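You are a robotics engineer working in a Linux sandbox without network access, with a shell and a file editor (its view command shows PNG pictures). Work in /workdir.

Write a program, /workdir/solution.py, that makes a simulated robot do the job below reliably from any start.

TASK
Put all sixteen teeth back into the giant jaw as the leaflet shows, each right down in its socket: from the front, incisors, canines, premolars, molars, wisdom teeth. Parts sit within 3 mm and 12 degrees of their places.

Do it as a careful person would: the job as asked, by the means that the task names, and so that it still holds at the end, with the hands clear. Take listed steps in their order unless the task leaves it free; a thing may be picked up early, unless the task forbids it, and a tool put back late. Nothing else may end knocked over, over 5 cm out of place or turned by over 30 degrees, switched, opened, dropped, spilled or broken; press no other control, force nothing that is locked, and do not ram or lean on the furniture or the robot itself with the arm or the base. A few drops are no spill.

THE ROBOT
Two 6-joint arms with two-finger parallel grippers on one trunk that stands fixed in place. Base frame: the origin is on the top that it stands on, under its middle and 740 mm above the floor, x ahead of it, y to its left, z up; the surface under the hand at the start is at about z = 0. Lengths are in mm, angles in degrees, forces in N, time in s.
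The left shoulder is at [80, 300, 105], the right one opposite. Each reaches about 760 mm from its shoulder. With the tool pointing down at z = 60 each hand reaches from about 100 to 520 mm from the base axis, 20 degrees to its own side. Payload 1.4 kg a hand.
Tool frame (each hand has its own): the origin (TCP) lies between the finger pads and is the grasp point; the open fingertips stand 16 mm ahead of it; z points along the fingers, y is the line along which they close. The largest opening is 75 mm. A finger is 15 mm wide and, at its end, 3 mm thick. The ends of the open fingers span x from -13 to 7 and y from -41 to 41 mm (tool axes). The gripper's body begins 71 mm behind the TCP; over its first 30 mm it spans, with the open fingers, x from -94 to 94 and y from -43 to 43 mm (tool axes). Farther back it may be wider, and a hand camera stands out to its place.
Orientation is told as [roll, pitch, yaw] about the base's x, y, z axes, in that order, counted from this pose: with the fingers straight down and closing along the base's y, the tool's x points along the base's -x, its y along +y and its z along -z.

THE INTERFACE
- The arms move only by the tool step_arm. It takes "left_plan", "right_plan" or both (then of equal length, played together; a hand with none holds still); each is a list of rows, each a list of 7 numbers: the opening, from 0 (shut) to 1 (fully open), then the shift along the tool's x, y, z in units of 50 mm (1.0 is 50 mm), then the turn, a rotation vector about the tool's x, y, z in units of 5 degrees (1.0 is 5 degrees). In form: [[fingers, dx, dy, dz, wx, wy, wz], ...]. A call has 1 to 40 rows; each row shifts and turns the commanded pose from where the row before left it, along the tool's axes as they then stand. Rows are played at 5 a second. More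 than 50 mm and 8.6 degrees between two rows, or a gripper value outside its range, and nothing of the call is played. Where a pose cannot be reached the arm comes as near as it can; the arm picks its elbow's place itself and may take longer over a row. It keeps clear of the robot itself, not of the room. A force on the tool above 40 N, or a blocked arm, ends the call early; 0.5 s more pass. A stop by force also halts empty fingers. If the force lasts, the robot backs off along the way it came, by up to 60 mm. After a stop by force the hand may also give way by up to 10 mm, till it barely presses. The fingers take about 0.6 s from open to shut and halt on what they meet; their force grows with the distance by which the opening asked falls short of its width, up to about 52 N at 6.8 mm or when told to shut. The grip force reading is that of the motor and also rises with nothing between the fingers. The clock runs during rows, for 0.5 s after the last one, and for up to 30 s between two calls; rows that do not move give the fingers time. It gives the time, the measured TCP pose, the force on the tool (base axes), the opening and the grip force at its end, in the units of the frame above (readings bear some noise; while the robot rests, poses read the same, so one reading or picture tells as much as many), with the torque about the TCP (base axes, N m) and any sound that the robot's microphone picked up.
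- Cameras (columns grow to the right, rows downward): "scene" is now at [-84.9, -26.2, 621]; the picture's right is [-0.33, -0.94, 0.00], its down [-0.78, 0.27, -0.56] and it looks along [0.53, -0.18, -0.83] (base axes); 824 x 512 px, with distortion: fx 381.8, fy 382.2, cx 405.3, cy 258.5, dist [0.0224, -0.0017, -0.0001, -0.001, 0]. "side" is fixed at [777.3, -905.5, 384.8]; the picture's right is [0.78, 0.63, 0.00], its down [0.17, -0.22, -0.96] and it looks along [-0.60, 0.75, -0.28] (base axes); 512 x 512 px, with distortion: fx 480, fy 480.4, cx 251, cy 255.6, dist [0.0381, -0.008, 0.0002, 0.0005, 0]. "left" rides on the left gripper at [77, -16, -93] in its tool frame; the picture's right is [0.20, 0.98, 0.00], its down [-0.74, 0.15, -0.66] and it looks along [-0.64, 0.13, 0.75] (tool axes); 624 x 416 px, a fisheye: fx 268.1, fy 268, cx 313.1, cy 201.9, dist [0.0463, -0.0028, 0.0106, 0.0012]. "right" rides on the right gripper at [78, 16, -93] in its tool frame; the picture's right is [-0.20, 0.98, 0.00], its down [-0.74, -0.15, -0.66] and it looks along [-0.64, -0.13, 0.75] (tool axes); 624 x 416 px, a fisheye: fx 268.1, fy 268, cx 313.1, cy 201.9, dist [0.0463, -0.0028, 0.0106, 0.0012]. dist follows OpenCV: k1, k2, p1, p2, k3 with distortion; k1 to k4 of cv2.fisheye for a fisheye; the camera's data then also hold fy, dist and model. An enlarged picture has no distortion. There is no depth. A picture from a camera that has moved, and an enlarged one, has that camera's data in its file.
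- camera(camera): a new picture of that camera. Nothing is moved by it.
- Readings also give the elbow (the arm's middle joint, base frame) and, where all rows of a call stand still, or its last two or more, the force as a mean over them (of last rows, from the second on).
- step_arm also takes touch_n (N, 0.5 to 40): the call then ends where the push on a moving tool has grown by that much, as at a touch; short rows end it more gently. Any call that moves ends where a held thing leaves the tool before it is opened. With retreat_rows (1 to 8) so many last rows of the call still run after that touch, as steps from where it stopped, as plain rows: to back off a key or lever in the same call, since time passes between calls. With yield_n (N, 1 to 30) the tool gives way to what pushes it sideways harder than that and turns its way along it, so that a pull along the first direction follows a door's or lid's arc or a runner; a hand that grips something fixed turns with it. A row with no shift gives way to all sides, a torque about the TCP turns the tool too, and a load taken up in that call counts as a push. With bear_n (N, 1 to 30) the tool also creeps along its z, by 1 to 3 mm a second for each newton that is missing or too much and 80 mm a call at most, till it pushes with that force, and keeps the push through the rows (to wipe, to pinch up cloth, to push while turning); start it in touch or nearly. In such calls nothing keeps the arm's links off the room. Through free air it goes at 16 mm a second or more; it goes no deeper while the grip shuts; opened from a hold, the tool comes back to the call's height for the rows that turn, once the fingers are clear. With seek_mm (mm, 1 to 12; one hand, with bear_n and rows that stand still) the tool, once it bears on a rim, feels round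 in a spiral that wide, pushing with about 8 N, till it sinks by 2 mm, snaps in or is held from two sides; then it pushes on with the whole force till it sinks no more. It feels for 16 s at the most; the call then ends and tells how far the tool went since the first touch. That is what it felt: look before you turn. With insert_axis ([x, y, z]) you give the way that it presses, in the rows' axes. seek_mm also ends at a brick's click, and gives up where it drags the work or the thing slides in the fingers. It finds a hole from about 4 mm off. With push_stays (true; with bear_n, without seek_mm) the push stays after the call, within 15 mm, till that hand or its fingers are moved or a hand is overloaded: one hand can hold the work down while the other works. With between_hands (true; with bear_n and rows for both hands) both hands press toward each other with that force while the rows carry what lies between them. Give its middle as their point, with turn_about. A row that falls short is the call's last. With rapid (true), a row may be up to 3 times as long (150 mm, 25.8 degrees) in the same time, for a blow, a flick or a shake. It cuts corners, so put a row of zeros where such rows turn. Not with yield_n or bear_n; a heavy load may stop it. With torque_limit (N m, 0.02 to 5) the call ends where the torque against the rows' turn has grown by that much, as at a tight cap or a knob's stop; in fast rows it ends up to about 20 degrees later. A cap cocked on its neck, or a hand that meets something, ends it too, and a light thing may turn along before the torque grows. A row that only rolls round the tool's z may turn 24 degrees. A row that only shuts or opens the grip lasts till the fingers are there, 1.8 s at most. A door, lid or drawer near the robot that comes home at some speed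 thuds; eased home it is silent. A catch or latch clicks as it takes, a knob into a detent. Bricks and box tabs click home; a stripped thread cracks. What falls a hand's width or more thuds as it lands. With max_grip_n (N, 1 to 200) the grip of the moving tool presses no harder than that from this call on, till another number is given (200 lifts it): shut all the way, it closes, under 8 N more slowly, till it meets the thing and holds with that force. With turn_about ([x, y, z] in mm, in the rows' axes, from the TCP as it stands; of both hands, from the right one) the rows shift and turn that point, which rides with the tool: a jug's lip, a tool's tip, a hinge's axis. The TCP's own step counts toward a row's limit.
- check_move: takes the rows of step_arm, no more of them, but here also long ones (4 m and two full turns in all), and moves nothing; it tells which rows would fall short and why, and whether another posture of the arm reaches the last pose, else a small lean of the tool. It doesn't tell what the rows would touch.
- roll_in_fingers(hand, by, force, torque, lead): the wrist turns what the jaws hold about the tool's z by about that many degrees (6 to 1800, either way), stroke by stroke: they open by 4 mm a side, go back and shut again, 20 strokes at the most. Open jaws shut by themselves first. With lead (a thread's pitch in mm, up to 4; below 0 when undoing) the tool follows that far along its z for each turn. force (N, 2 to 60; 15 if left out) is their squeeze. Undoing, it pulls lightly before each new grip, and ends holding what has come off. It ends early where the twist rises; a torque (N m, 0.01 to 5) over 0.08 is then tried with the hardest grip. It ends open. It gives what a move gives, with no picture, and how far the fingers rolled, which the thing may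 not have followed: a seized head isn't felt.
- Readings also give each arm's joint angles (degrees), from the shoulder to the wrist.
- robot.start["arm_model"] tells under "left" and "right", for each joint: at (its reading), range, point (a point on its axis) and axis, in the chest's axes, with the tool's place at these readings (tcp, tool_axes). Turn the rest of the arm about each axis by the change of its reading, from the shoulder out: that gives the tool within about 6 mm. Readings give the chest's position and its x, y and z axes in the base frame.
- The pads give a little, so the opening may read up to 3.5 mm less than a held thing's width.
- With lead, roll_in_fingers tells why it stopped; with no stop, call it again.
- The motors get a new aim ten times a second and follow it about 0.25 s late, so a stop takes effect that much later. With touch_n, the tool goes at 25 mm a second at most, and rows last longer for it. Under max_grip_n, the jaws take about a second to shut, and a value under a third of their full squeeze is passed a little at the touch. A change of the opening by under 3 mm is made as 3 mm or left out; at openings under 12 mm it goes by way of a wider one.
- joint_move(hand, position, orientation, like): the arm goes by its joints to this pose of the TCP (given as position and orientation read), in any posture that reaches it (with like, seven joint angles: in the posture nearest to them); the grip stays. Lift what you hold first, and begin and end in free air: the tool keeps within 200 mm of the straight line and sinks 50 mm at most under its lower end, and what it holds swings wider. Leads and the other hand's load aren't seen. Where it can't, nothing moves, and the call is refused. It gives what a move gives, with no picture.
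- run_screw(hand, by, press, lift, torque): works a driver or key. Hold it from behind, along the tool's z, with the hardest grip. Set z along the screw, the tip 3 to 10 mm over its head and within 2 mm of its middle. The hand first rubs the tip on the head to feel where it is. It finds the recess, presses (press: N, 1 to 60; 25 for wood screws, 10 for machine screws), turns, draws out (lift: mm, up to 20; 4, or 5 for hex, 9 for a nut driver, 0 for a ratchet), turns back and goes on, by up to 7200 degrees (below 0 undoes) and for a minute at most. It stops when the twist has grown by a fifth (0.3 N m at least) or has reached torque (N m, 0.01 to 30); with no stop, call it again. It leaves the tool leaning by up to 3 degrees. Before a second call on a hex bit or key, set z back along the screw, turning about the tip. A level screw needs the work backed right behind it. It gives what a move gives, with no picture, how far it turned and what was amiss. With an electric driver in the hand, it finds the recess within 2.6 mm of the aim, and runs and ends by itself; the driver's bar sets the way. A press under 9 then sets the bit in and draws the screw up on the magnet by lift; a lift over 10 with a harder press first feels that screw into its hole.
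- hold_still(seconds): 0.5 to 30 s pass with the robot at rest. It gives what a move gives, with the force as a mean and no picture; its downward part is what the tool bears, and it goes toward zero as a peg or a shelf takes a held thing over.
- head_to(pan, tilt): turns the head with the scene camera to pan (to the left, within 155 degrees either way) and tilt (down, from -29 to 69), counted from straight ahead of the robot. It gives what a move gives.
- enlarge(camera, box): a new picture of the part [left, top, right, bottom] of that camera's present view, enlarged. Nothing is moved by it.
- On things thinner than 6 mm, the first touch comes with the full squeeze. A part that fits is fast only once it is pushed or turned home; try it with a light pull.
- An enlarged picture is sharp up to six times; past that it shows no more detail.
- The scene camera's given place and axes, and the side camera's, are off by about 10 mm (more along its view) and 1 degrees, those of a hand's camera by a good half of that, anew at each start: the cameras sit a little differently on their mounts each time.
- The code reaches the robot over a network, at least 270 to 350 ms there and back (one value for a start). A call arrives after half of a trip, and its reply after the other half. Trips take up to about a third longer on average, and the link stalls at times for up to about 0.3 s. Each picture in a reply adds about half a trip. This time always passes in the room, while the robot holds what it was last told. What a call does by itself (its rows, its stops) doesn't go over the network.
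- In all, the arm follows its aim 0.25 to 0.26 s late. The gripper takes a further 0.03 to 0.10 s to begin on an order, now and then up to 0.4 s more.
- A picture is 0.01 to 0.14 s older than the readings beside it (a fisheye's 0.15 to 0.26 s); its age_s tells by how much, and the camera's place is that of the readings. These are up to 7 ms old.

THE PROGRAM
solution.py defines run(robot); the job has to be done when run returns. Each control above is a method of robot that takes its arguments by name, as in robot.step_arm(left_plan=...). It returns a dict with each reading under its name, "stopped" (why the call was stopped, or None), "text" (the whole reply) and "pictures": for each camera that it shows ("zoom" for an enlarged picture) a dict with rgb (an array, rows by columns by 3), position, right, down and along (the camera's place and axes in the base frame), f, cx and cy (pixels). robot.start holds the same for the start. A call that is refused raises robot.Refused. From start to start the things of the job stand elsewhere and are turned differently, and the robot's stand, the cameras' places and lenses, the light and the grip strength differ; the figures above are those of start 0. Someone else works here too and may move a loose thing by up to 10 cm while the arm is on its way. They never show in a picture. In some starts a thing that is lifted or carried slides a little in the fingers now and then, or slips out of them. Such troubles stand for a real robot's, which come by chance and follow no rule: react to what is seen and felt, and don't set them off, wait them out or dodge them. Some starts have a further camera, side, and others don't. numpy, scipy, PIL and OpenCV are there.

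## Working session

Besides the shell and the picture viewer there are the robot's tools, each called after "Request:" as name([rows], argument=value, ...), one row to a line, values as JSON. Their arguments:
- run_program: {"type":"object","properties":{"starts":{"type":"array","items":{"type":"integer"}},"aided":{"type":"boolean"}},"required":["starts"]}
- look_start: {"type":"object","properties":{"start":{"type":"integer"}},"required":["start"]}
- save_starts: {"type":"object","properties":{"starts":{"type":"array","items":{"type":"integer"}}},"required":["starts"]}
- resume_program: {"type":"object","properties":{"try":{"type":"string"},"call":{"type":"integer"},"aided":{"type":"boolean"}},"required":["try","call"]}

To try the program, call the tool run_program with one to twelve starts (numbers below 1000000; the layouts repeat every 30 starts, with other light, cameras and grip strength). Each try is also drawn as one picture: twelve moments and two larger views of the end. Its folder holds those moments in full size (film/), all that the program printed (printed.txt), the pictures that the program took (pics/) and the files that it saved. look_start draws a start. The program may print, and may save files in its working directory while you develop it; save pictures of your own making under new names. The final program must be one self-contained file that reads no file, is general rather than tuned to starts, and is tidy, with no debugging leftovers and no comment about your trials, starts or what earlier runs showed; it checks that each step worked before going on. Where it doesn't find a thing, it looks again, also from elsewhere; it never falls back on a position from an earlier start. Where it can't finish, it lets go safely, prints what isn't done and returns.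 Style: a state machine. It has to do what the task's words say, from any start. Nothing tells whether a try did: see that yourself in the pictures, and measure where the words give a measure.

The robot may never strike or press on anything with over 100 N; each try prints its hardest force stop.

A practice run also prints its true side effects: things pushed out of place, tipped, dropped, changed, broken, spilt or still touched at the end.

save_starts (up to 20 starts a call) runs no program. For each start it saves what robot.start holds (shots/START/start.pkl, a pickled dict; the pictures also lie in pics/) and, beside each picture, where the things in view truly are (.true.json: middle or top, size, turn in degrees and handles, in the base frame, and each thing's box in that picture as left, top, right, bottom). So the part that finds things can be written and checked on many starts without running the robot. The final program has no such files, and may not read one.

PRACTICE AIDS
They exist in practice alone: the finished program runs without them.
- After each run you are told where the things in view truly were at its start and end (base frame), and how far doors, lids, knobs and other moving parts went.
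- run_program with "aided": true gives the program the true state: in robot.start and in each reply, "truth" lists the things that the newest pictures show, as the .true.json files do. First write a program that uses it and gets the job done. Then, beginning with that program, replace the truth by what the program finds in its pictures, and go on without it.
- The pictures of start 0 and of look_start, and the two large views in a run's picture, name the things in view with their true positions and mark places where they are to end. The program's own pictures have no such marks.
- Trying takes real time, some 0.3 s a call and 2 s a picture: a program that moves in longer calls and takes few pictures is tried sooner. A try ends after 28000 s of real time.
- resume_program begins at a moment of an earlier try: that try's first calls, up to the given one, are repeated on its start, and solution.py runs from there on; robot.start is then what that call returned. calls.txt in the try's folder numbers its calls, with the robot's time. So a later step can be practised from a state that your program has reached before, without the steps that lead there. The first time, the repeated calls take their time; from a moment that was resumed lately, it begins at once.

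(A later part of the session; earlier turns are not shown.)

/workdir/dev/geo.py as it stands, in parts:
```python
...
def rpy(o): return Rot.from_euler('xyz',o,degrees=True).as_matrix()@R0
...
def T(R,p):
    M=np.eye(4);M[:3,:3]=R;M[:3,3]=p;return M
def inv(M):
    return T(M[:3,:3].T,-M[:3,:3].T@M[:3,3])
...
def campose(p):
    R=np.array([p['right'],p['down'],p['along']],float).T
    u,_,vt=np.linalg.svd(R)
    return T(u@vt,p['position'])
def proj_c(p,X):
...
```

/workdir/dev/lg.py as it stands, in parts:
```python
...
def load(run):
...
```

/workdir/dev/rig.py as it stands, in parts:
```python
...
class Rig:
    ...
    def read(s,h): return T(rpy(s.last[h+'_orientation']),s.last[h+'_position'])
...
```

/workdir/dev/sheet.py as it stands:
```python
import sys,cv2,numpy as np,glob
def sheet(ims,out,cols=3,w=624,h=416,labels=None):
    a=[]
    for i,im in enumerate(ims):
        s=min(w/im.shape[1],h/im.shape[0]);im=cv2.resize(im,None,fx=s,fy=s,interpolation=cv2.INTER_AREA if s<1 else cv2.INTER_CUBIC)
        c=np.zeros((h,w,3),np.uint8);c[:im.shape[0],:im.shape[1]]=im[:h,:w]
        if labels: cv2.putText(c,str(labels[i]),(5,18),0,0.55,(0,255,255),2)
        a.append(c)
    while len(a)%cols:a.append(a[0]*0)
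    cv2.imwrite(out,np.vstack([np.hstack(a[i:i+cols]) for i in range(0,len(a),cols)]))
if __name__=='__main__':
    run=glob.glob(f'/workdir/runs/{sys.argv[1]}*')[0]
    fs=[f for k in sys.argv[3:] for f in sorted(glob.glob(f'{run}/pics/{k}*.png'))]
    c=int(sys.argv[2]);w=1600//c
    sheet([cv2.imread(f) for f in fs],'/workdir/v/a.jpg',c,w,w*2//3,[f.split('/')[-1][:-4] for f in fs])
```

View /workdir/v/b.jpg

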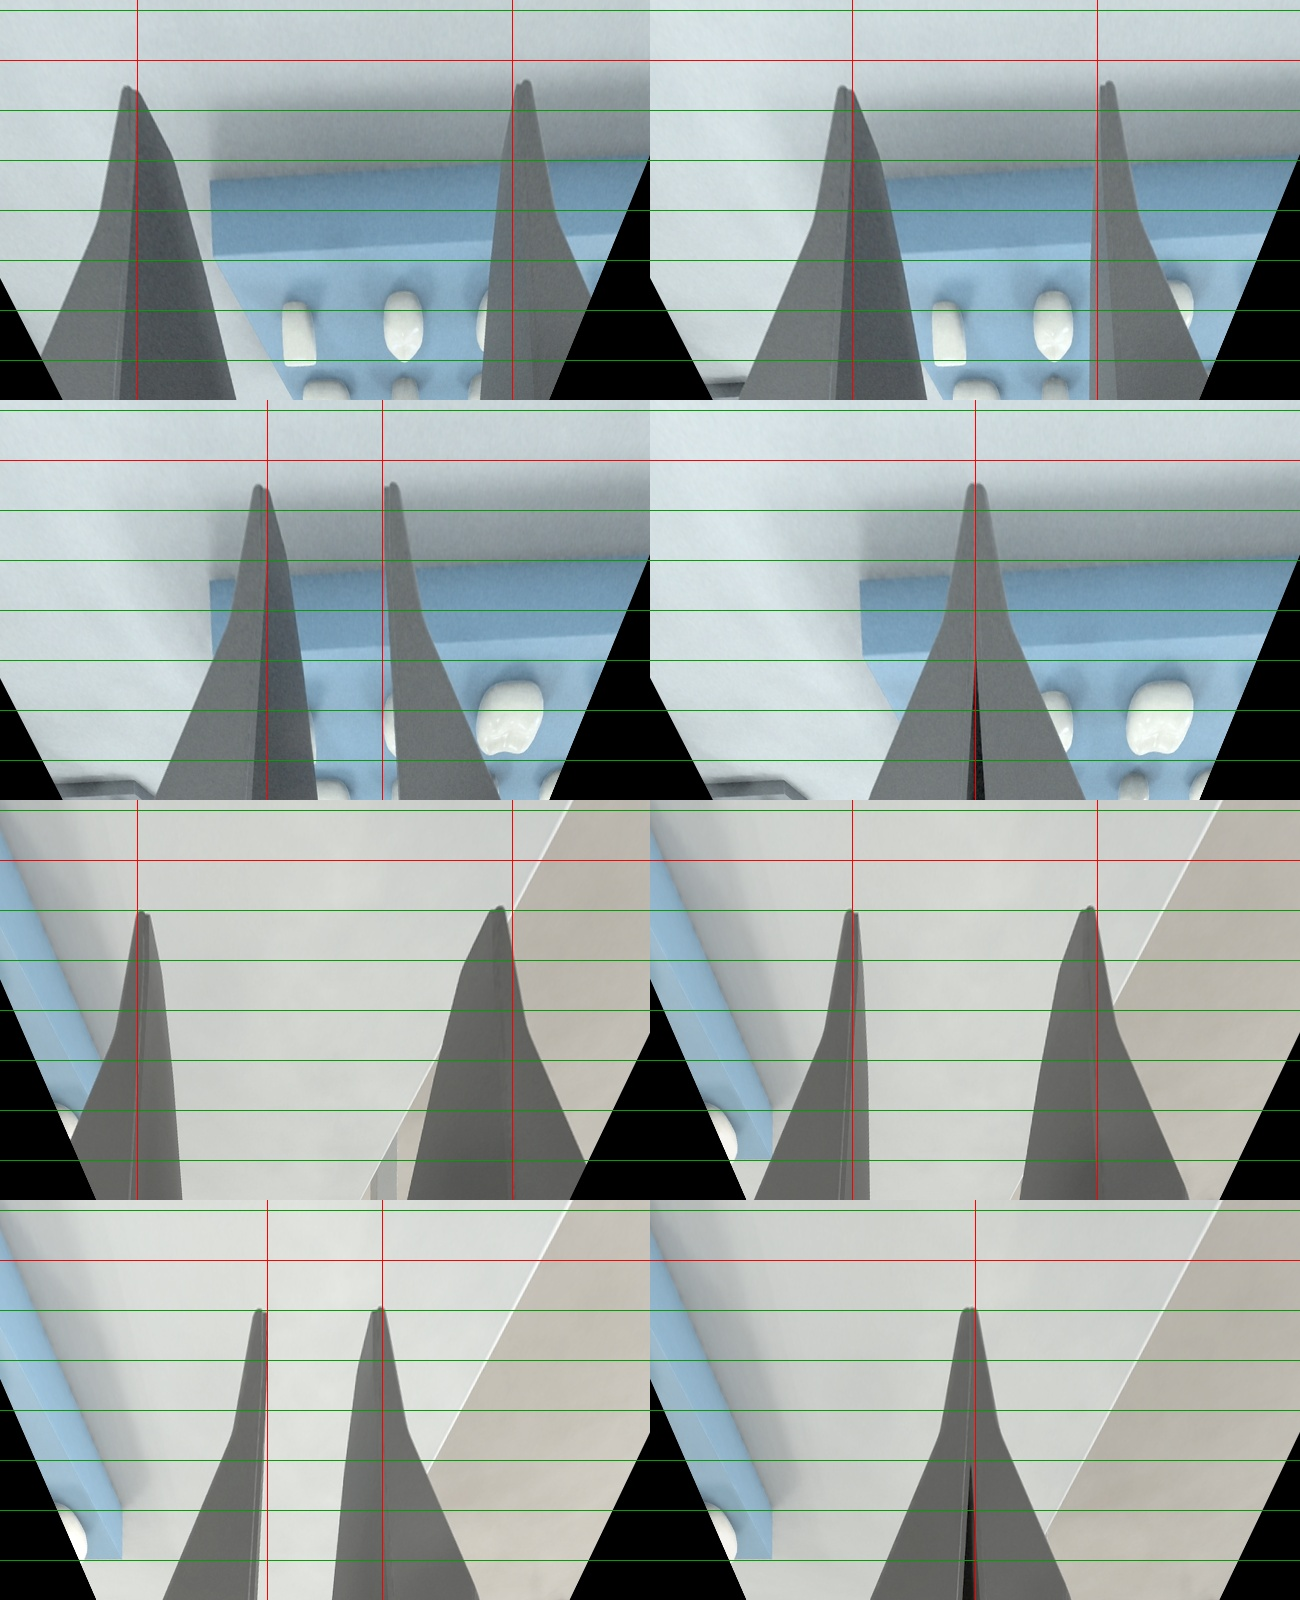

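```bash
mkdir -p /workdir/dev/src; cd /workdir/dev; cat > src/a_geometry.py <<'EOF'
"""Puts the sixteen teeth from their racks back into the giant jaw, in the leaflet's order.

The head camera finds the jaw, the racks and the kind of each tooth. The hand cameras then match
the outlines of known shapes to the picture, which tells where a hand truly is, how a tooth lies in
the fingers and whether it sits right down. Lengths are in mm; poses are 4 x 4 matrices.
"""
import itertools
from collections import namedtuple

import cv2
import numpy as np
from scipy.optimize import linear_sum_assignment
from scipy.spatial.transform import Rotation

# ---------------------------------------------------------------------------------------- geometry

DEG = np.pi / 180
UP = np.array([0.0, 0.0, 1.0])


def frame(rotation, position):
    pose = np.eye(4)
    pose[:3, :3], pose[:3, 3] = rotation, position
    return pose


def spin(vector):
    return cv2.Rodrigues(np.asarray(vector, float))[0]


def unspin(rotation):
    return Rotation.from_matrix(rotation).as_rotvec()


def twist(vector):
    """The pose made of a shift (mm) and a rotation vector (rad)."""
    return frame(spin(vector[3:]), vector[:3])


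def untwist(pose):
    return np.r_[pose[:3, 3], unspin(pose[:3, :3])]


def placed(x=0.0, y=0.0, z=0.0, yaw=0.0, pitch=0.0):
    return frame(spin([0, 0, yaw * DEG]) @ spin([0, pitch * DEG, 0]), [x, y, z])


def inverse(pose):
    return frame(pose[:3, :3].T, -pose[:3, :3].T @ pose[:3, 3])


def apply(pose, points):
    return np.asarray(points, float) @ pose[:3, :3].T + pose[:3, 3]


def raised(pose, height):
    return placed(z=height) @ pose


def heading(pose):
    """The turn about the vertical, in degrees, judged by the pose's y axis."""
    return np.arctan2(-pose[0, 1], pose[1, 1]) / DEG


def tilt(pose):
    return np.arccos(np.clip(pose[2, 2], -1, 1)) / DEG


def spread(shift, turn):
    """A pose's covariance from its standard deviations in mm and degrees."""
    return np.diag(np.r_[np.ones(3) * shift, np.ones(3) * turn * DEG] ** 2)


def jacobian(function, at, step=1e-5):
    base = function(at)
    return np.array([function(at + step * unit) - base for unit in np.eye(len(at))]).T / step


DOWNWARD = placed(pitch=180)


EOF
cat > src/b_shapes.py <<'EOF'
# ------------------------------------------------------------------------------------------ shapes

# A convex piece of a thing: its corner points, how its edge shows in a picture (None: it only
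# hides what lies behind it) and how far, in mm, it may be from where the model has it.
Part = namedtuple('Part', 'points look slack')


def ring(z, a, b, power, count=32):
    """A rounded rectangle with the half sizes a and b at the height z."""
    angle = np.arange(count) * 2 * np.pi / count
    cos, sin = np.cos(angle), np.sin(angle)
    radius = (np.abs(cos) ** power + np.abs(sin) ** power) ** (-1 / power)
    return np.c_[a * cos * radius, b * sin * radius, np.full(count, float(z))]


def box(xs, ys, zs):
    return np.array(list(itertools.product(xs, ys, zs)), float)


ROOT = 26.0
CROWN_LEVELS = np.array([0, .1, .25, .42, .6, .75, .9, 1])
ROOT_LEVELS = np.array([0, -9, -16, -22, -25, -ROOT])


class Kind:
    """A kind of tooth. Its origin is the foot of the crown; x runs along the arch, z up."""

    def __init__(self, name, height, crown_x, crown_y, crown_power, root_x, root_y, root_power, hole):
        self.name, self.height, self.hole = name, height, hole
        self.size = 2 * np.array([max(crown_x), max(crown_y)])
        self.waist = height * CROWN_LEVELS[np.argmax(crown_y)]
        powers = np.interp(CROWN_LEVELS, [0, .6, 1], crown_power)
        self.rings = [ring(*row) for row in zip(height * CROWN_LEVELS, crown_x, crown_y, powers)]
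        self.crown = np.vstack(self.rings)
        powers = np.interp(ROOT_LEVELS, [-ROOT, -9], root_power)
        self.root = np.vstack([ring(*row) for row in zip(ROOT_LEVELS, root_x, root_y, powers)])
        self.rim = ring(0, *hole, 4)


INCISOR = Kind('incisor', 28, [7.2, 7.5, 7.8, 8.1, 8.3, 8.55, 8.4, 6.6], [7.9, 8.5, 8.55, 7.65, 5.5, 4.1, 2.2, .3],
               [2.95, 3.1, 2.8], [4.6, 4.6, 3.7, 2.5, 1.8, 1], [5.55, 5.65, 4.55, 3.1, 2.1, 1.15], [2.3, 4.2],
               (5.1, 6.1))
CANINE = Kind('canine', 33, [8.55, 9.25, 9.8, 10.15, 9.6, 7.8, 3.15, .4], [10.1, 10.95, 11.1, 10.2, 7.9, 5.35, 2.15, .5],
              [2.5, 2.5, 1.9], [5.55, 5.6, 4.45, 3, 2.1, 1.05], [7.65, 7.65, 6.15, 4.25, 2.85, 1.7], [2.3, 4.2],
              (6.3, 8.1))
PREMOLAR = Kind('premolar', 24, [9.1, 9.85, 10.4, 10.55, 10.25, 8.2, 3.55, .3],
                [10.55, 11.35, 11.9, 12.05, 11.7, 11, 9.55, 5.9], [2.5, 2.45, 2.6],
                [6.55, 6.5, 5.2, 3.6, 2.55, 1.75], [8.2, 8.2, 6.6, 4.55, 3.3, 1.9], [2.3, 4.2], (7, 8.7))
MOLAR = Kind('molar', 22, [14.4, 15.55, 16.25, 16.45, 16.05, 14.15, 10.85, 6.3],
             [13.2, 14.25, 14.85, 15, 14.35, 12.7, 10.2, 6.65], [2.95, 3.15, 7.4],
             [12.1, 11.85, 10.65, 9.1, 8.1, 7.5], [10.1, 10.25, 8.6, 6, 4.25, 2.55], [4.7, 4.7], (12.45, 10.8))
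WISDOM = Kind('wisdom tooth', 20, [12.2, 13.15, 13.75, 14, 13.5, 12, 8.95, 5.4],
              [11.85, 12.8, 13.35, 13.5, 13, 11.35, 9.05, 6.3], [2.95, 3.05, 8.7],
              [9.85, 9.75, 7.65, 5.1, 3.6, 2.3], [8.8, 8.85, 7.1, 4.9, 3.25, 1.65], [2.3, 4.2], (10.25, 9.25))
KINDS = (INCISOR, CANINE, PREMOLAR, MOLAR, WISDOM)

# One half of the arch from the front: kind, place and turn of each socket. The jaw's origin is in
# the middle of the arch at the height of the gum, with x towards the throat.
ARCH = ((INCISOR, -77.8, 9.8, 7), (INCISOR, -72.5, 28.7, 24), (CANINE, -60.2, 45.5, 47),
        (PREMOLAR, -41.3, 58.9, 62), (PREMOLAR, -19.8, 68.9, 68), (MOLAR, 8.35, 78.6, 73),
        (MOLAR, 43.0, 87.5, 78), (WISDOM, 75.7, 93.4, 82))
GUM_HEIGHT = 47.0

# A rack's origin is in the middle of its top, with y along its long side.
RACK_HEIGHT = 33.0
RACK_HALF = (66.0, 112.0)
RACK_HOLES = tuple(itertools.product((-33, 33), (-84, -28, 28, 84)))

# Sections of a finger in the tool's frame: z, the span in x, and the span in y from the pad outwards.
FINGER = ((16, -5, 7, 0, 2.5), (-11, -36, 7, 0.3, 6.5), (-50, -80, 7, 2, 23))
FULL_OPENING = 75.0


def finger_pieces(opening, side):
    sections = [box((x0, x1), (side * (opening / 2 + y0), side * (opening / 2 + y1)), [z])
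                for z, x0, x1, y0, y1 in FINGER]
    return [np.vstack(pair) for pair in zip(sections, sections[1:])]


def moved(pose, parts):
    return [part._replace(points=apply(pose, part.points)) for part in parts]


def covers(parts):
    return [part._replace(look=None) for part in parts]


EOF
cat > src/c_vision.py <<'EOF'
# ------------------------------------------------------------------------------------------ vision

# For each look, a channel that is higher inside the outline than outside, and how much an edge
# the other way round counts.
LOOKS = {
    'crown': (lambda rgb: rgb.min(axis=2), 0.0),
    'root': (lambda rgb: 1.5 * (rgb[..., :2].min(axis=2) - rgb[..., 2]), 0.0),
    'hole': (lambda rgb: -rgb.mean(axis=2), 0.3),
    'rack': (lambda rgb: 1.5 * (rgb[..., 2] - rgb[..., 0]), 0.5),
    'finger': (lambda rgb: -rgb.max(axis=2), 0.3),
}
CLEAR_EDGE = 0.08

Outline = namedtuple('Outline', 'points pixels normals part')
Match = namedtuple('Match', 'pose covariance support seen found')


def sample(image, pixels):
    pixels = np.asarray(pixels, np.float32)
    return cv2.remap(image, pixels[..., 0], pixels[..., 1], cv2.INTER_LINEAR, borderMode=cv2.BORDER_CONSTANT)


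class Picture:
    """An enlarged, hence undistorted, picture."""

    def __init__(self, data):
        self.rgb = cv2.GaussianBlur(data['rgb'].astype(np.float32), (0, 0), 0.8)
        self.shape = self.rgb.shape[:2]
        self.focal, self.centre = data['f'], np.array([data['cx'], data['cy']]) - 0.5
        axes = np.array([data['right'], data['down'], data['along']], float).T
        self.pose = frame(Rotation.from_matrix(axes).as_matrix(), data['position'])
        self.light = cv2.GaussianBlur(self.rgb.mean(axis=2), (0, 0), 4) + 15
        self.channels = {look: channel(self.rgb) for look, (channel, _) in LOOKS.items()}

    def project(self, points):
        return self.focal * points[..., :2] / np.maximum(points[..., 2:], 1) + self.centre

    def on_plane(self, pixels, height, camera):
        flat = (np.asarray(pixels, float) - self.centre) / self.focal
        rays = np.concatenate([flat, np.ones_like(flat[..., :1])], axis=-1) @ camera[:3, :3].T
        return camera[:3, 3] + rays * (height - camera[2, 3]) / np.minimum(rays[..., 2:], -1e-3)

    def motion(self, pose, points):
        """How the points' pixels move with each of the six freedoms of the thing at this pose."""
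        seen = apply(pose, points)
        local = np.concatenate([np.broadcast_to(np.eye(3), (len(points), 3, 3)),
                                np.cross(np.eye(3), points[:, None])], axis=1) @ pose[:3, :3].T
        depth = seen[:, None, 2:]
        return self.focal * (local[..., :2] - seen[:, None, :2] * local[..., 2:] / depth) / depth

    def paint(self, pose, parts):
        """The number of the part that shows at each pixel; the parts are listed from back to front."""
        labels, hulls = np.full(self.shape, -1, np.int16), {}
        for number, part in enumerate(parts):
            seen = apply(pose, part.points)
            if seen[:, 2].min() > 8:
                pixels = self.project(seen)
                hull = cv2.convexHull(pixels.astype(np.float32), returnPoints=False)[:, 0]
                cv2.fillConvexPoly(labels, np.round(pixels[hull] * 8).astype(np.int32), number, shift=3)
                hulls[number] = hull, pixels[hull]
        return labels, hulls

    def trace(self, pose, parts, spacing=4.0):
        """Points along the parts' outlines, as far as these should show."""
        labels, hulls = self.paint(pose, parts)
        pieces = [(np.zeros((0, 3)), np.zeros((0, 2)), np.zeros(0, int))]
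        for number, (hull, corners) in hulls.items():
            if parts[number].look:
                sides = np.roll(corners, -1, axis=0) - corners
                lengths = np.linalg.norm(sides, axis=1) + 1e-9
                ends = np.cumsum(lengths)
                along = np.arange(spacing / 2, min(ends[-1], 5000), spacing)
                side = np.searchsorted(ends, along)
                rest = ((ends[side] - along) / lengths[side])[:, None]
                points = parts[number].points[hull]
                points = rest * points[side] + (1 - rest) * np.roll(points, -1, axis=0)[side]
                normals = sides[side, ::-1] * [1, -1] / lengths[side, None]
                pieces.append((points, normals, np.full(len(side), number)))
        points, normals, part = (np.concatenate(column) for column in zip(*pieces))
        pixels = self.project(apply(pose, points))
        keep = ((pixels > 6) & (pixels < np.array(self.shape[::-1]) - 7)).all(axis=1)
        points, pixels, normals, part = points[keep], pixels[keep], normals[keep], part[keep]
        inner, outer = (labels[tuple(np.round(pixels + step * normals).astype(int).T[::-1])] for step in (-2.5, 4))
        looks = np.array([str(part.look) for part in parts] + [''])
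        keep = (inner == part) & (outer < part) & (looks[outer] != looks[part])
        return Outline(points[keep], pixels[keep], normals[keep], part[keep])

    def edges(self, outline, parts, reach):
        """For each outline point: the way along its normal to the best edge, and how clear that is."""
        steps = np.arange(-reach - 2, reach + 2.01, 0.5)
        across = outline.normals[:, None, ::-1] * [1, -1]
        lines = outline.pixels[:, None] + steps[:, None] * outline.normals[:, None]
        lines = np.clip(lines, 1, np.array(self.shape[::-1]) - 2)
        slopes = np.zeros((len(lines), len(steps) - 4))
        looks = np.array([str(part.look) for part in parts])[outline.part]
        for look in set(looks):
            mine = looks == look
            profile = sum(sample(self.channels[look], lines[mine] + k * across[mine]) for k in (-1, 0, 1)) / 3
            slope = profile[:, :-4] - profile[:, 4:]
            slopes[mine] = np.maximum(slope, -LOOKS[look][1] * slope)
        slopes /= sample(self.light, outline.pixels[:, None])
        before, peak, after = slopes[:, :-2], slopes[:, 1:-1], slopes[:, 2:]
        steps, rows = steps[3:-3], np.arange(len(lines))
        merit = np.where((peak >= before) & (peak > after), np.sqrt(peak), 0) * np.exp(-0.7 * (steps / reach) ** 2)
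        best = merit.argmax(axis=1)
        before, peak, after = before[rows, best], peak[rows, best], after[rows, best]
        offsets = steps[best] + 0.25 * (before - after) / np.minimum(before - 2 * peak + after, -1e-9)
        clear = np.clip(1.25 * peak / CLEAR_EDGE - 0.25, 0, 1) * (merit[rows, best] > 0)
        return np.where(clear > 0, offsets, 0), clear

    def flow(self, look, blur):
        """The way in which a look's channel falls, at half size and at most of unit length."""
        channel = cv2.GaussianBlur(cv2.pyrDown(self.channels[look]), (0, 0), blur / 2)
        slope = -np.dstack(np.gradient(channel)[::-1]) * blur / cv2.pyrDown(self.light)[..., None]
        return slope / np.sqrt((slope ** 2).sum(axis=2, keepdims=True) + CLEAR_EDGE ** 2)


def guess_poses(picture, pose, covariance, parts, cover, count=4):
    """A coarse search: the few changes of the pose that lay the outlines best onto the picture's edges."""
    outline = picture.trace(pose, parts, spacing=9)
    if len(outline.part) < 8:
        return []
    motion = picture.motion(pose, outline.points)
    root = np.linalg.cholesky(covariance)
    along = np.einsum('nij,nj->ni', motion, outline.normals) @ root
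    gains, ways = np.linalg.eigh(along.T @ along / len(along))
    gains, ways = np.sqrt(np.maximum(gains, 1e-9)), root @ ways
    if gains[-1] < 1.5:
        return []
    free = (picture.paint(np.eye(4), cover)[0] < 0)[::2, ::2, None]
    looks = np.array([str(part.look) for part in parts])[outline.part]
    random = np.random.default_rng(0)
    seeds, scatter, draws = np.zeros((1, 6)), np.full(6, 1.25), 8000
    for blur in np.geomspace(np.clip(gains[-1] / 5, 2, 8), 2, 4):
        tried = np.repeat(seeds, draws // len(seeds), axis=0)
        tried = np.vstack([seeds, tried + random.standard_normal(tried.shape) * scatter])
        score = -0.002 * len(looks) * (tried ** 2).sum(axis=1)
        for look in set(looks):
            mine = looks == look
            shifts = (tried @ ways.T) @ motion[mine].transpose(1, 0, 2).reshape(6, -1)
            flow = sample(picture.flow(look, blur) * free, (outline.pixels[mine] + shifts.reshape(len(tried), -1, 2)) / 2)
            agreement = np.einsum('tnk,nk->tn', flow, outline.normals[mine].astype(np.float32))
            score += (np.maximum(agreement, -LOOKS[look][1] * agreement) ** 2).sum(axis=1)
        seeds = []
        while len(seeds) < (3 * count if draws > 3000 else count) and score.max() > -np.inf:
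            seeds.append(tried[score.argmax()])
            score[np.linalg.norm((tried - seeds[-1]) * gains, axis=1) < 1.5 * blur] = -np.inf
        seeds, scatter, draws = np.array(seeds), np.minimum(0.6, 0.5 * blur / gains), 3000
    return list(seeds @ ways.T)


def refine(picture, pose, covariance, model, cover, change, reaches=(7, 5, 3, 2, 2)):
    """Draws the model's outlines onto the nearest edges, weighed against the expected pose."""
    prior = information = np.linalg.inv(covariance)
    for reach in reaches:
        now = pose @ twist(change)
        parts = model(now)
        outline = picture.trace(now, parts + moved(inverse(now), cover))
        if len(outline.part) < 8:
            return Match(pose, covariance, 0.0, np.zeros(len(parts)), np.zeros(len(parts)))
        offsets, clear = picture.edges(outline, parts, reach)
        slopes = np.einsum('nij,nj->ni', picture.motion(now, outline.points), outline.normals)
        seen = np.bincount(outline.part, minlength=len(parts))
        slack = np.array([part.slack for part in parts])[outline.part]
        slack = np.hypot(slack * picture.focal / apply(now, outline.points)[:, 2], 0.3)
        trust = clear / slack ** 2 * np.minimum(6 / seen[outline.part], 0.25)
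        width, step = np.maximum(reach / 2.5, 1.5 * slack), np.zeros(6)
        for _ in range(4):
            weights = trust / (1 + ((offsets - slopes @ step) / width) ** 2)
            information = prior + slopes.T @ (slopes * weights[:, None])
            step = np.linalg.solve(information, slopes.T @ (weights * offsets) - prior @ change)
        change = untwist(twist(change) @ twist(step))
    agreeing = clear * np.exp(-0.5 * ((offsets - slopes @ step) / width) ** 2)
    return Match(pose @ twist(change), np.linalg.inv(information), agreeing.mean(), seen,
                 np.bincount(outline.part, agreeing, len(parts)))


def match(picture, pose, covariance, model, cover=()):
    """Finds a thing near its expected pose in the camera's frame.

    model(pose) lists the thing's parts from back to front; cover lists, in the camera's frame,
    what stands before it.
    """
    cover = covers(cover)
    changes = [np.zeros(6)] + guess_poses(picture, pose, covariance, model(pose), cover)
    prior = np.linalg.inv(covariance)

    def merit(found):
        change = untwist(inverse(pose) @ found.pose)
        return found.found.sum() / (found.seen.sum() + 20) - 0.002 * change @ prior @ change

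    return max((refine(picture, pose, covariance, model, cover, change) for change in changes), key=merit)


EOF
cat > build.py <<'EOF'
import glob
open('/workdir/dev/main.py','w').write(''.join(open(f).read() for f in sorted(glob.glob('/workdir/dev/src/*.py'))).rstrip()+'\n')
EOF
cat > dbg.py <<'EOF'
import cv2, numpy as np, pickle, glob, json
import main as m
from sheet import sheet
np.set_printoptions(suppress=True,precision=2,linewidth=170)
def show(pic,*fits,gamma=.7,label=None):
    im=(255*(pic.rgb[...,::-1]/255)**gamma).astype(np.uint8).copy()
    for pose,parts,cover in fits:
        o=pic.trace(pose,parts+m.moved(m.inverse(pose),m.covers(cover)))
        if not len(o.part):continue
        off,cl=pic.edges(o,parts,2)
        for u,d,c in zip(o.pixels,off,cl):
            cv2.circle(im,tuple(np.round(u*8).astype(int)),6,(0,255,0) if c>.5 and abs(d)<1.2 else (0,200,255) if c>.5 else (0,0,255),-1,cv2.LINE_AA,3)
    if label:cv2.putText(im,label,(5,im.shape[0]-8),0,.6,(0,255,255),2)
    return im
def undistort(p,f,centre,size):
    import geo
    U,V=np.meshgrid(np.arange(size[0])+.5,np.arange(size[1])+.5)
    mp=(geo.proj_c(p,np.stack([(U-centre[0])/f,(V-centre[1])/f,U*0+1],-1))-.5).astype(np.float32)
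    return dict(rgb=cv2.remap(p['rgb'],mp[...,0],mp[...,1],cv2.INTER_CUBIC),f=f,cx=centre[0],cy=centre[1],**{k:p[k] for k in ('position','right','down','along')})
def dd(v): return np.r_[v[:3],v[3:]/m.DEG]
EOF
python build.py
cat > f1.py <<'EOF'
from dbg import *
import geo,time
ims=[];out=[]
for s in range(30):
    d=pickle.load(open(f'../shots/{s}/start.pkl','rb'))
    for h in ('left','right'):
        p=d['pictures'][h]
        pic=m.Picture(undistort(p,420,(312,190),(624,520)))
        Tr=geo.T(geo.rpy(d[h+'_orientation']),d[h+'_position']);X=m.inverse(Tr)@pic.pose
        model=lambda pose:[m.Part(q,'finger',.15) for side in (1,-1) for q in m.finger_pieces(75,side)]
        t=time.time()
        r=m.match(pic,m.inverse(X),m.spread(5,.6),model)
        print(s,h,X[:3,3],dd(m.untwist(X@r.pose)),round(r.support,2),round(time.time()-t,2))
        ims.append(show(pic,(r.pose,model(0),[]),label=f'{s}{h} {r.support:.2f}'))
        out.append((s,h,X,r.pose,r.support))
pickle.dump(out,open('f1.pkl','wb'))
sheet(ims[:6],'../v/a.jpg',3,624,520)
EOF
python f1.py
```

```text
0 left [ 78.36 -16.45 -92.96] [ 4.39 -5.56 -4.7  -0.39 -0.99  0.56] 0.41 0.18
0 right [ 77.14  15.89 -93.86] [ -0.93  -0.06 -10.56  -0.41  -0.6   -0.02] 0.39 0.14
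1 left [ 77.84 -16.55 -92.94] [-3.79 -2.28  1.02  0.16 -0.16 -0.11] 0.4 0.13
1 right [ 77.12  16.07 -93.82] [ 11.8    5.92 -11.89   0.04  -0.96  -0.55] 0.44 0.13
2 left [ 78.07 -16.19 -93.1 ] [-1.01  1.06 -8.41 -0.25 -1.03  0.15] 0.4 0.11
2 right [ 77.29  15.57 -93.88] [-6.92 -0.24 -0.56  0.48 -1.08 -0.82] 0.36 0.11
3 left [ 77.16 -15.32 -92.76] [-5.28  0.57 -1.88  0.01 -1.15  0.1 ] 0.41 0.12
3 right [ 77.97  16.05 -94.17] [ 2.19  0.51 -7.23  0.46 -0.83 -0.33] 0.39 0.12
4 left [ 77.96 -15.49 -92.91] [ 1.39  2.01  0.95 -0.12  0.27  0.35] 0.41 0.12
4 right [ 77.79  15.6  -94.21] [ 4.52  4.29 -8.98  0.08 -1.02 -0.15] 0.36 0.14
5 left [ 77.14 -15.55 -93.17] [ 9.41 -2.34 -9.35  0.07 -1.14  1.25] 0.4 0.15
5 right [ 77.77  16.06 -93.96] [ 2.23  3.56 -2.02 -0.03 -0.32 -0.06] 0.41 0.14
6 left [ 77.61 -15.49 -93.27] [-2.11 -5.72 -2.82  0.01 -1.41  0.75] 0.35 0.17
6 right [ 77.75  15.8  -93.88] [ 3.28  4.51 -7.17 -0.12 -1.75 -0.54] 0.39 0.13
7 left [ 77.49 -15.65 -92.82] [-4.29  0.95  0.12 -0.18 -0.84  0.21] 0.39 0.13
7 right [ 77.93  15.86 -94.02] [-0.77  3.4   7.18  0.25 -0.24  0.32] 0.36 0.14
8 left [ 77.31 -15.39 -93.25] [ 0.46 -1.01 -4.23  0.14 -1.2   0.29] 0.41 0.13
8 right [ 78.02  15.89 -93.94] [-3.01 -7.97 -3.08 -0.2   0.3   0.31] 0.29 0.14
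9 left [ 77.07 -16.55 -93.09] [-0.49  4.44  3.38  0.41 -0.94 -0.25] 0.36 0.13
9 right [ 77.49  16.44 -93.76] [ 0.33  1.22 -5.8  -0.07 -0.46  0.02] 0.4 0.13
10 left [ 76.83 -15.32 -93.15] [ 12.58  -3.95 -13.85   0.3   -0.49  -0.54] 0.42 0.12
10 right [ 77.78  16.3  -93.63] [ 3.34  2.37 -6.54  0.68 -0.85 -0.44] 0.34 0.13
11 left [ 77.9  -16.29 -93.03] [ 2.08  2.39  1.56 -0.09 -1.26  0.69] 0.36 0.15
11 right [ 77.13  15.79 -93.96] [ 2.01  5.83 -0.48  0.05 -0.49 -0.01] 0.36 0.13
12 left [ 77.38 -16.38 -93.12] [-8.72 -0.91 -5.51 -0.52 -1.36  1.21] 0.34 0.13
12 right [ 77.19  16.29 -93.93] [ 6.05 -1.22 -7.95 -0.09 -0.85 -0.15] 0.38 0.13
13 left [ 78.26 -15.92 -93.04] [-2.86  0.55 -0.59  0.09 -0.56  0.09] 0.41 0.14
13 right [ 77.21  15.76 -94.22] [  4.97  -0.01 -15.21   0.21  -1.43  -0.59] 0.44 0.13
14 left [ 78.13 -16.39 -92.97] [-6.22 -5.94 -4.66  0.01 -0.47  0.31] 0.44 0.14
14 right [ 77.13  15.66 -94.41] [  9.91   3.25 -10.27   0.12  -0.97  -0.74] 0.39 0.14
15 left [ 77.56 -16.56 -92.98] [ 2.51  2.07 -6.4  -0.47 -0.44  0.3 ] 0.37 0.14
15 right [ 77.19  15.63 -93.8 ] [ 5.9   2.29 -4.31  1.48  0.1  -0.46] 0.37 0.13
16 left [ 77.63 -15.35 -92.95] [  1.62  -5.55 -13.56  -0.2   -0.75   1.24] 0.44 0.16
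16 right [ 77.56  15.92 -93.83] [ 7.37  3.69 -7.66  0.01 -0.93 -0.09] 0.36 0.14
17 left [ 78.14 -16.19 -93.07] [-0.55 -0.53 -9.37 -0.27 -1.05  0.81] 0.4 0.14
17 right [ 77.11  15.52 -94.07] [-4.23  3.53 -4.46  0.09 -0.81 -0.  ] 0.36 0.14
18 left [ 78.07 -16.25 -92.87] [ 4.9  -7.87 -7.64 -0.29 -1.44  1.23] 0.4 0.14
18 right [ 77.23  15.83 -93.99] [-0.2   2.69 -7.07 -0.42 -1.48 -0.32] 0.34 0.13
19 left [ 77.26 -15.66 -93.2 ] [-7.34  4.5   1.42 -0.94 -1.48  0.89] 0.33 0.13
19 right [ 78.03  16.05 -94.03] [ 0.81  3.64 -1.49  0.21 -0.87 -0.42] 0.37 0.13
20 left [ 77.77 -15.75 -92.98] [ 6.64  7.51 -1.16 -0.77 -0.68  0.33] 0.41 0.14
20 right [ 77.72  15.86 -94.11] [ 0.08 -1.55  2.82 -0.21 -0.05  0.13] 0.4 0.14
21 left [ 77.07 -16.49 -93.34] [-0.59  8.4   5.39  0.03 -0.75 -0.2 ] 0.39 0.16
21 right [ 77.42  16.79 -94.17] [-2.59  1.72  0.28 -0.49 -0.69  0.21] 0.38 0.12
22 left [ 78.14 -16.25 -93.03] [-1.07 -1.8  -0.17 -0.03 -0.55 -0.04] 0.4 0.12
22 right [ 77.1   15.66 -94.22] [-4.38 -3.98 -3.57  0.47 -1.33 -1.08] 0.37 0.13
23 left [ 77.23 -15.56 -93.25] [-0.22 -6.69  2.99  0.14 -1.37  0.15] 0.37 0.14
23 right [ 77.73  15.99 -93.86] [-8.87 -0.23  0.15  0.71 -1.27 -0.58] 0.36 0.12
24 left [ 77.27 -16.45 -93.1 ] [  1.39   1.   -12.69  -0.44  -1.6    0.51] 0.42 0.12
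24 right [ 77.24  16.23 -93.8 ] [-3.07 -0.62 -5.33  0.55 -0.28 -0.61] 0.38 0.12
25 left [ 77.68 -15.25 -92.61] [-3.5   0.81 -5.43 -0.39 -1.33  1.01] 0.36 0.12
25 right [ 77.69  15.69 -94.12] [ 3.87  7.07 -6.11  0.21 -1.05 -0.55] 0.36 0.12
26 left [ 76.95 -15.71 -92.93] [-5.18  0.1  -1.53 -0.26 -0.59  0.22] 0.4 0.11
26 right [ 77.79  16.16 -93.6 ] [ 1.55 -0.1   4.17  0.14  0.03 -0.21] 0.37 0.13
27 left [ 76.66 -16.55 -92.94] [-0.21 -0.53 -8.1  -0.35 -0.7   0.91] 0.38 0.11
27 right [ 77.24  16.66 -94.25] [ 0.72  3.08  3.08 -0.03  0.13  0.03] 0.39 0.11
28 left [ 77.82 -15.76 -92.97] [ 3.46 -1.86  0.59  0.23 -0.7  -0.23] 0.39 0.11
28 right [ 77.72  15.49 -94.15] [ 0.6  -0.45 -9.96  0.26 -0.69 -0.24] 0.4 0.1
29 left [ 76.9  -16.15 -93.04] [ 0.48  2.62 -5.08 -1.15 -1.33  1.19] 0.37 0.1
29 right [ 77.26  16.18 -93.56] [-8.14 -4.41  7.66  0.37 -0.46  0.01] 0.37 0.12
```

View /workdir/v/a.jpg

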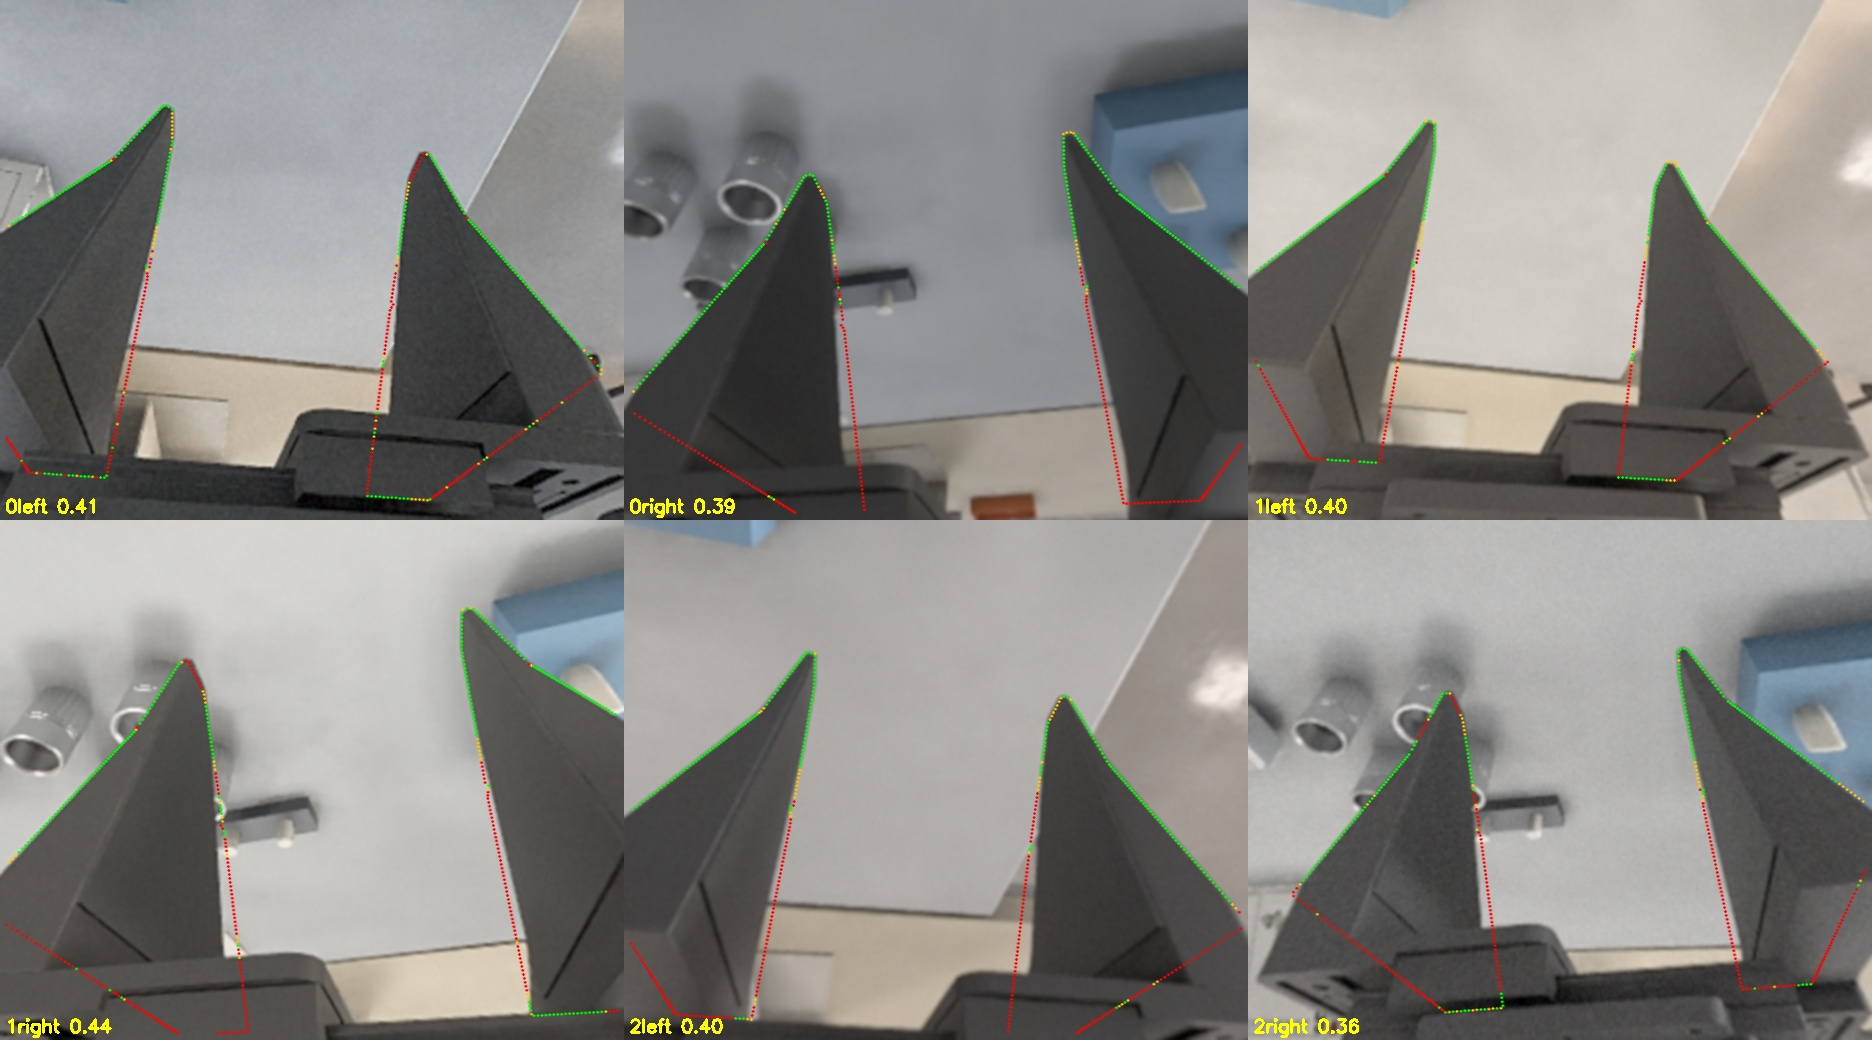

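```bash
cd /workdir/dev; python - <<'EOF'
import re
p='src/a_geometry.py';s=open(p).read()
s=s.replace('''def jacobian(function''','''def carried(covariance, pose):
    """The covariance of a frame that stands at this pose in an uncertain frame."""
    back = inverse(pose)
    turn, lever = back[:3, :3], np.cross(np.eye(3), back[:3, 3])
    change = np.block([[turn, lever @ turn], [np.zeros((3, 3)), turn]])
    return change @ covariance @ change.T


def jacobian(function''')
open(p,'w').write(s)
EOF
python build.py
cat > f2.py <<'EOF'
from dbg import *
import geo,time
from scipy.optimize import least_squares
M=m.twist(np.array([3,40,-70,.3,.5,-.4]));J=m.jacobian(lambda e:m.untwist(m.inverse(M)@m.twist(e)@M),np.zeros(6))
print('adjoint check',np.abs(J@m.spread(5,.6)@J.T-m.carried(m.spread(5,.6),M)).max())
D=[]
for s,h,X,pose,sup in pickle.load(open('f1.pkl','rb')):
    d=pickle.load(open(f'../shots/{s}/start.pkl','rb'))
    pic=m.Picture(undistort(d['pictures'][h],480,(312,200),(624,450)));pic.channels={'finger':pic.channels['finger']}
    D.append([pic,X,pose])
v0=np.array([-4,.2,2.0, 14.5,-6,0,2.8, -11,-35,1,6.5, -45,-73,3,21, 7,7])
sig=np.array([2,.3,1, 1,3,.2,1, 3,2,1,2, .01,4,3,3, 1,2])
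def F(v): return ((16,v[0],6.5,v[1],v[2]),(v[3],v[4],7,v[5],v[6]),(v[7],v[8],v[15],v[9],v[10]),(v[11],v[12],v[16],v[13],v[14]))
def pieces(side):
    p=m.finger_pieces(75,side);return [np.vstack([p[0],p[1][4:]]),p[2]]
def model(pose): return [m.Part(q,'finger',.12) for side in (1,-1) for q in pieces(side)[::-1]]+[m.Part(m.box((-90,12),(-75,75),(-38,-45)),None,0)]
v=v0.copy()
for it in range(8):
    m.FINGER=F(v);H=np.diag(1/sig**2);g=(v0-v)/sig**2;es=[];sups=[]
    for d in D:
        pic,X,pose=d;M0=m.inverse(X);cov=m.carried(m.spread(5,.5),M0)
        r=m.refine(pic,M0,cov,model,[],m.untwist(X@pose),(6,4,2) if it<3 else (3,2));d[2]=pose=r.pose;sups.append(r.support)
        es.append(dd(m.untwist(X@m.inverse(r.pose@X)@m.inverse(X)@X@m.inverse(X)))*0+np.r_[m.inverse(pose)[:3,3]-X[:3,3],m.unspin(m.inverse(pose)[:3,:3]@X[:3,:3].T)/m.DEG])
        parts=model(0);o=pic.trace(pose,parts);off,cl=pic.edges(o,parts,6 if it<3 else 2)
        def dist(vv):
            m.FINGER=F(vv);ps=model(0);out=np.zeros(len(off))
            for k in set(o.part):
                u=pic.project(m.apply(pose,ps[k].points));mine=o.part==k
                hull=cv2.convexHull(u.astype(np.float32))
                out[mine]=[cv2.pointPolygonTest(hull,(float(a),float(b)),True) for a,b in o.pixels[mine]]
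            return out
        Jv=m.jacobian(dist,v,.05);m.FINGER=F(v)
        Jp=np.einsum('nij,nj->ni',pic.motion(pose,o.points),o.normals)
        w=cl/(1+(off/(3 if it<3 else .7))**2)/.7**2
        A=np.linalg.inv(cov)+Jp.T@(Jp*w[:,None]);b=Jp.T@(w*off)-np.linalg.inv(cov)@m.untwist(X@pose);B=Jv.T@(Jp*w[:,None])
        H+=Jv.T@(Jv*w[:,None])-B@np.linalg.solve(A,B.T);g+=Jv.T@(w*off)-B@np.linalg.solve(A,b)
    v=v+np.linalg.solve(H,g);es=np.array(es)
    print(it,v,'\n  mean',es.mean(0),'std',es.std(0),'sup',np.mean(sups),np.min(sups))
print(np.array(F(v)));print('left',es[::2].mean(0),'right',es[1::2].mean(0))
sheet([show(d[0],(d[2],model(0),[])) for d in D[:6]],'../v/a.jpg',3,624,450)
EOF
python f2.py
```

```text
adjoint check 3.171399242829498e-06
0 [ -3.55   0.27   3.06  14.21  -5.66   0.08   2.94 -11.21 -28.67   0.69   7.26 -45.   -73.     3.    20.83   7.22   7.69] 
  mean [-0.4  -0.4   1.54  0.01  0.31  0.02] std [4.85 3.59 5.19 0.36 0.28 0.25] sup 0.7423082993720418 0.33777107011158714
1 [ -3.64   0.37   3.11  13.77  -6.34   0.24   3.12 -11.25 -29.05   0.89   7.7  -45.   -73.     3.    21.65   6.95   7.12] 
  mean [ 0.92 -0.52  1.06 -0.01  0.05 -0.03] std [4.81 3.57 5.24 0.31 0.34 0.25] sup 0.9013617396810683 0.3559870027007209
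2 [ -3.83   0.4    3.12  13.1   -7.01   0.28   3.24 -11.3  -29.26   0.96   7.84 -45.   -73.     3.    21.87   6.83   6.94] 
  mean [ 1.22 -0.54  0.87 -0.02 -0.   -0.03] std [4.87 3.54 5.25 0.3  0.34 0.25] sup 0.9070549354790466 0.3586677105157711
3 [ -3.84   0.39   3.12  12.49  -7.57   0.29   3.34 -11.33 -29.35   0.97   7.86 -45.   -73.     3.    21.89   6.8    6.9 ] 
  mean [ 1.23 -0.54  0.8  -0.02  0.01 -0.03] std [4.88 3.54 5.25 0.31 0.34 0.25] sup 0.9086928687283992 0.36194383267478936
4 [ -3.89   0.38   3.11  11.93  -8.1    0.29   3.42 -11.34 -29.38   0.98   7.87 -45.   -73.     3.    21.9    6.78   6.88] 
  mean [ 1.19 -0.55  0.78 -0.02  0.03 -0.04] std [4.88 3.54 5.25 0.31 0.34 0.25] sup 0.909503434281636 0.36913875022115444
5 [ -3.94   0.35   3.07  11.31  -8.71   0.27   3.49 -11.3  -29.37   0.97   7.85 -45.   -73.     3.    21.93   6.74   6.82] 
  mean [ 1.15 -0.54  0.79 -0.02  0.04 -0.03] std [4.88 3.54 5.25 0.3  0.34 0.25] sup 0.9095107270446651 0.3603650485972251
6 [ -4.     0.38   3.11  10.62  -9.39   0.32   3.64 -11.34 -29.44   1.02   7.91 -45.   -73.     3.    21.97   6.73   6.81] 
  mean [ 1.09 -0.53  0.9  -0.02  0.03 -0.03] std [4.88 3.54 5.24 0.3  0.34 0.25] sup 0.9100319068672508 0.3630716175600993
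7 [ -4.07   0.4    3.13   9.77 -10.21   0.35   3.81 -11.29 -29.48   1.07   7.94 -45.   -73.     3.    22.08   6.7    6.72] 
  mean [ 1.15 -0.54  0.79 -0.02  0.04 -0.03] std [4.89 3.54 5.25 0.3  0.34 0.25] sup 0.910866306684207 0.36759175236886504
[[ 16.    -4.07   6.5    0.4    3.13]
 [  9.77 -10.21   7.     0.35   3.81]
 [-11.29 -29.48   6.7    1.07   7.94]
 [-45.   -73.     6.72   3.    22.08]]
left [ 1.74  0.29  0.34 -0.05  0.03  0.  ] right [ 0.55 -1.37  1.25  0.02  0.04 -0.07]
```

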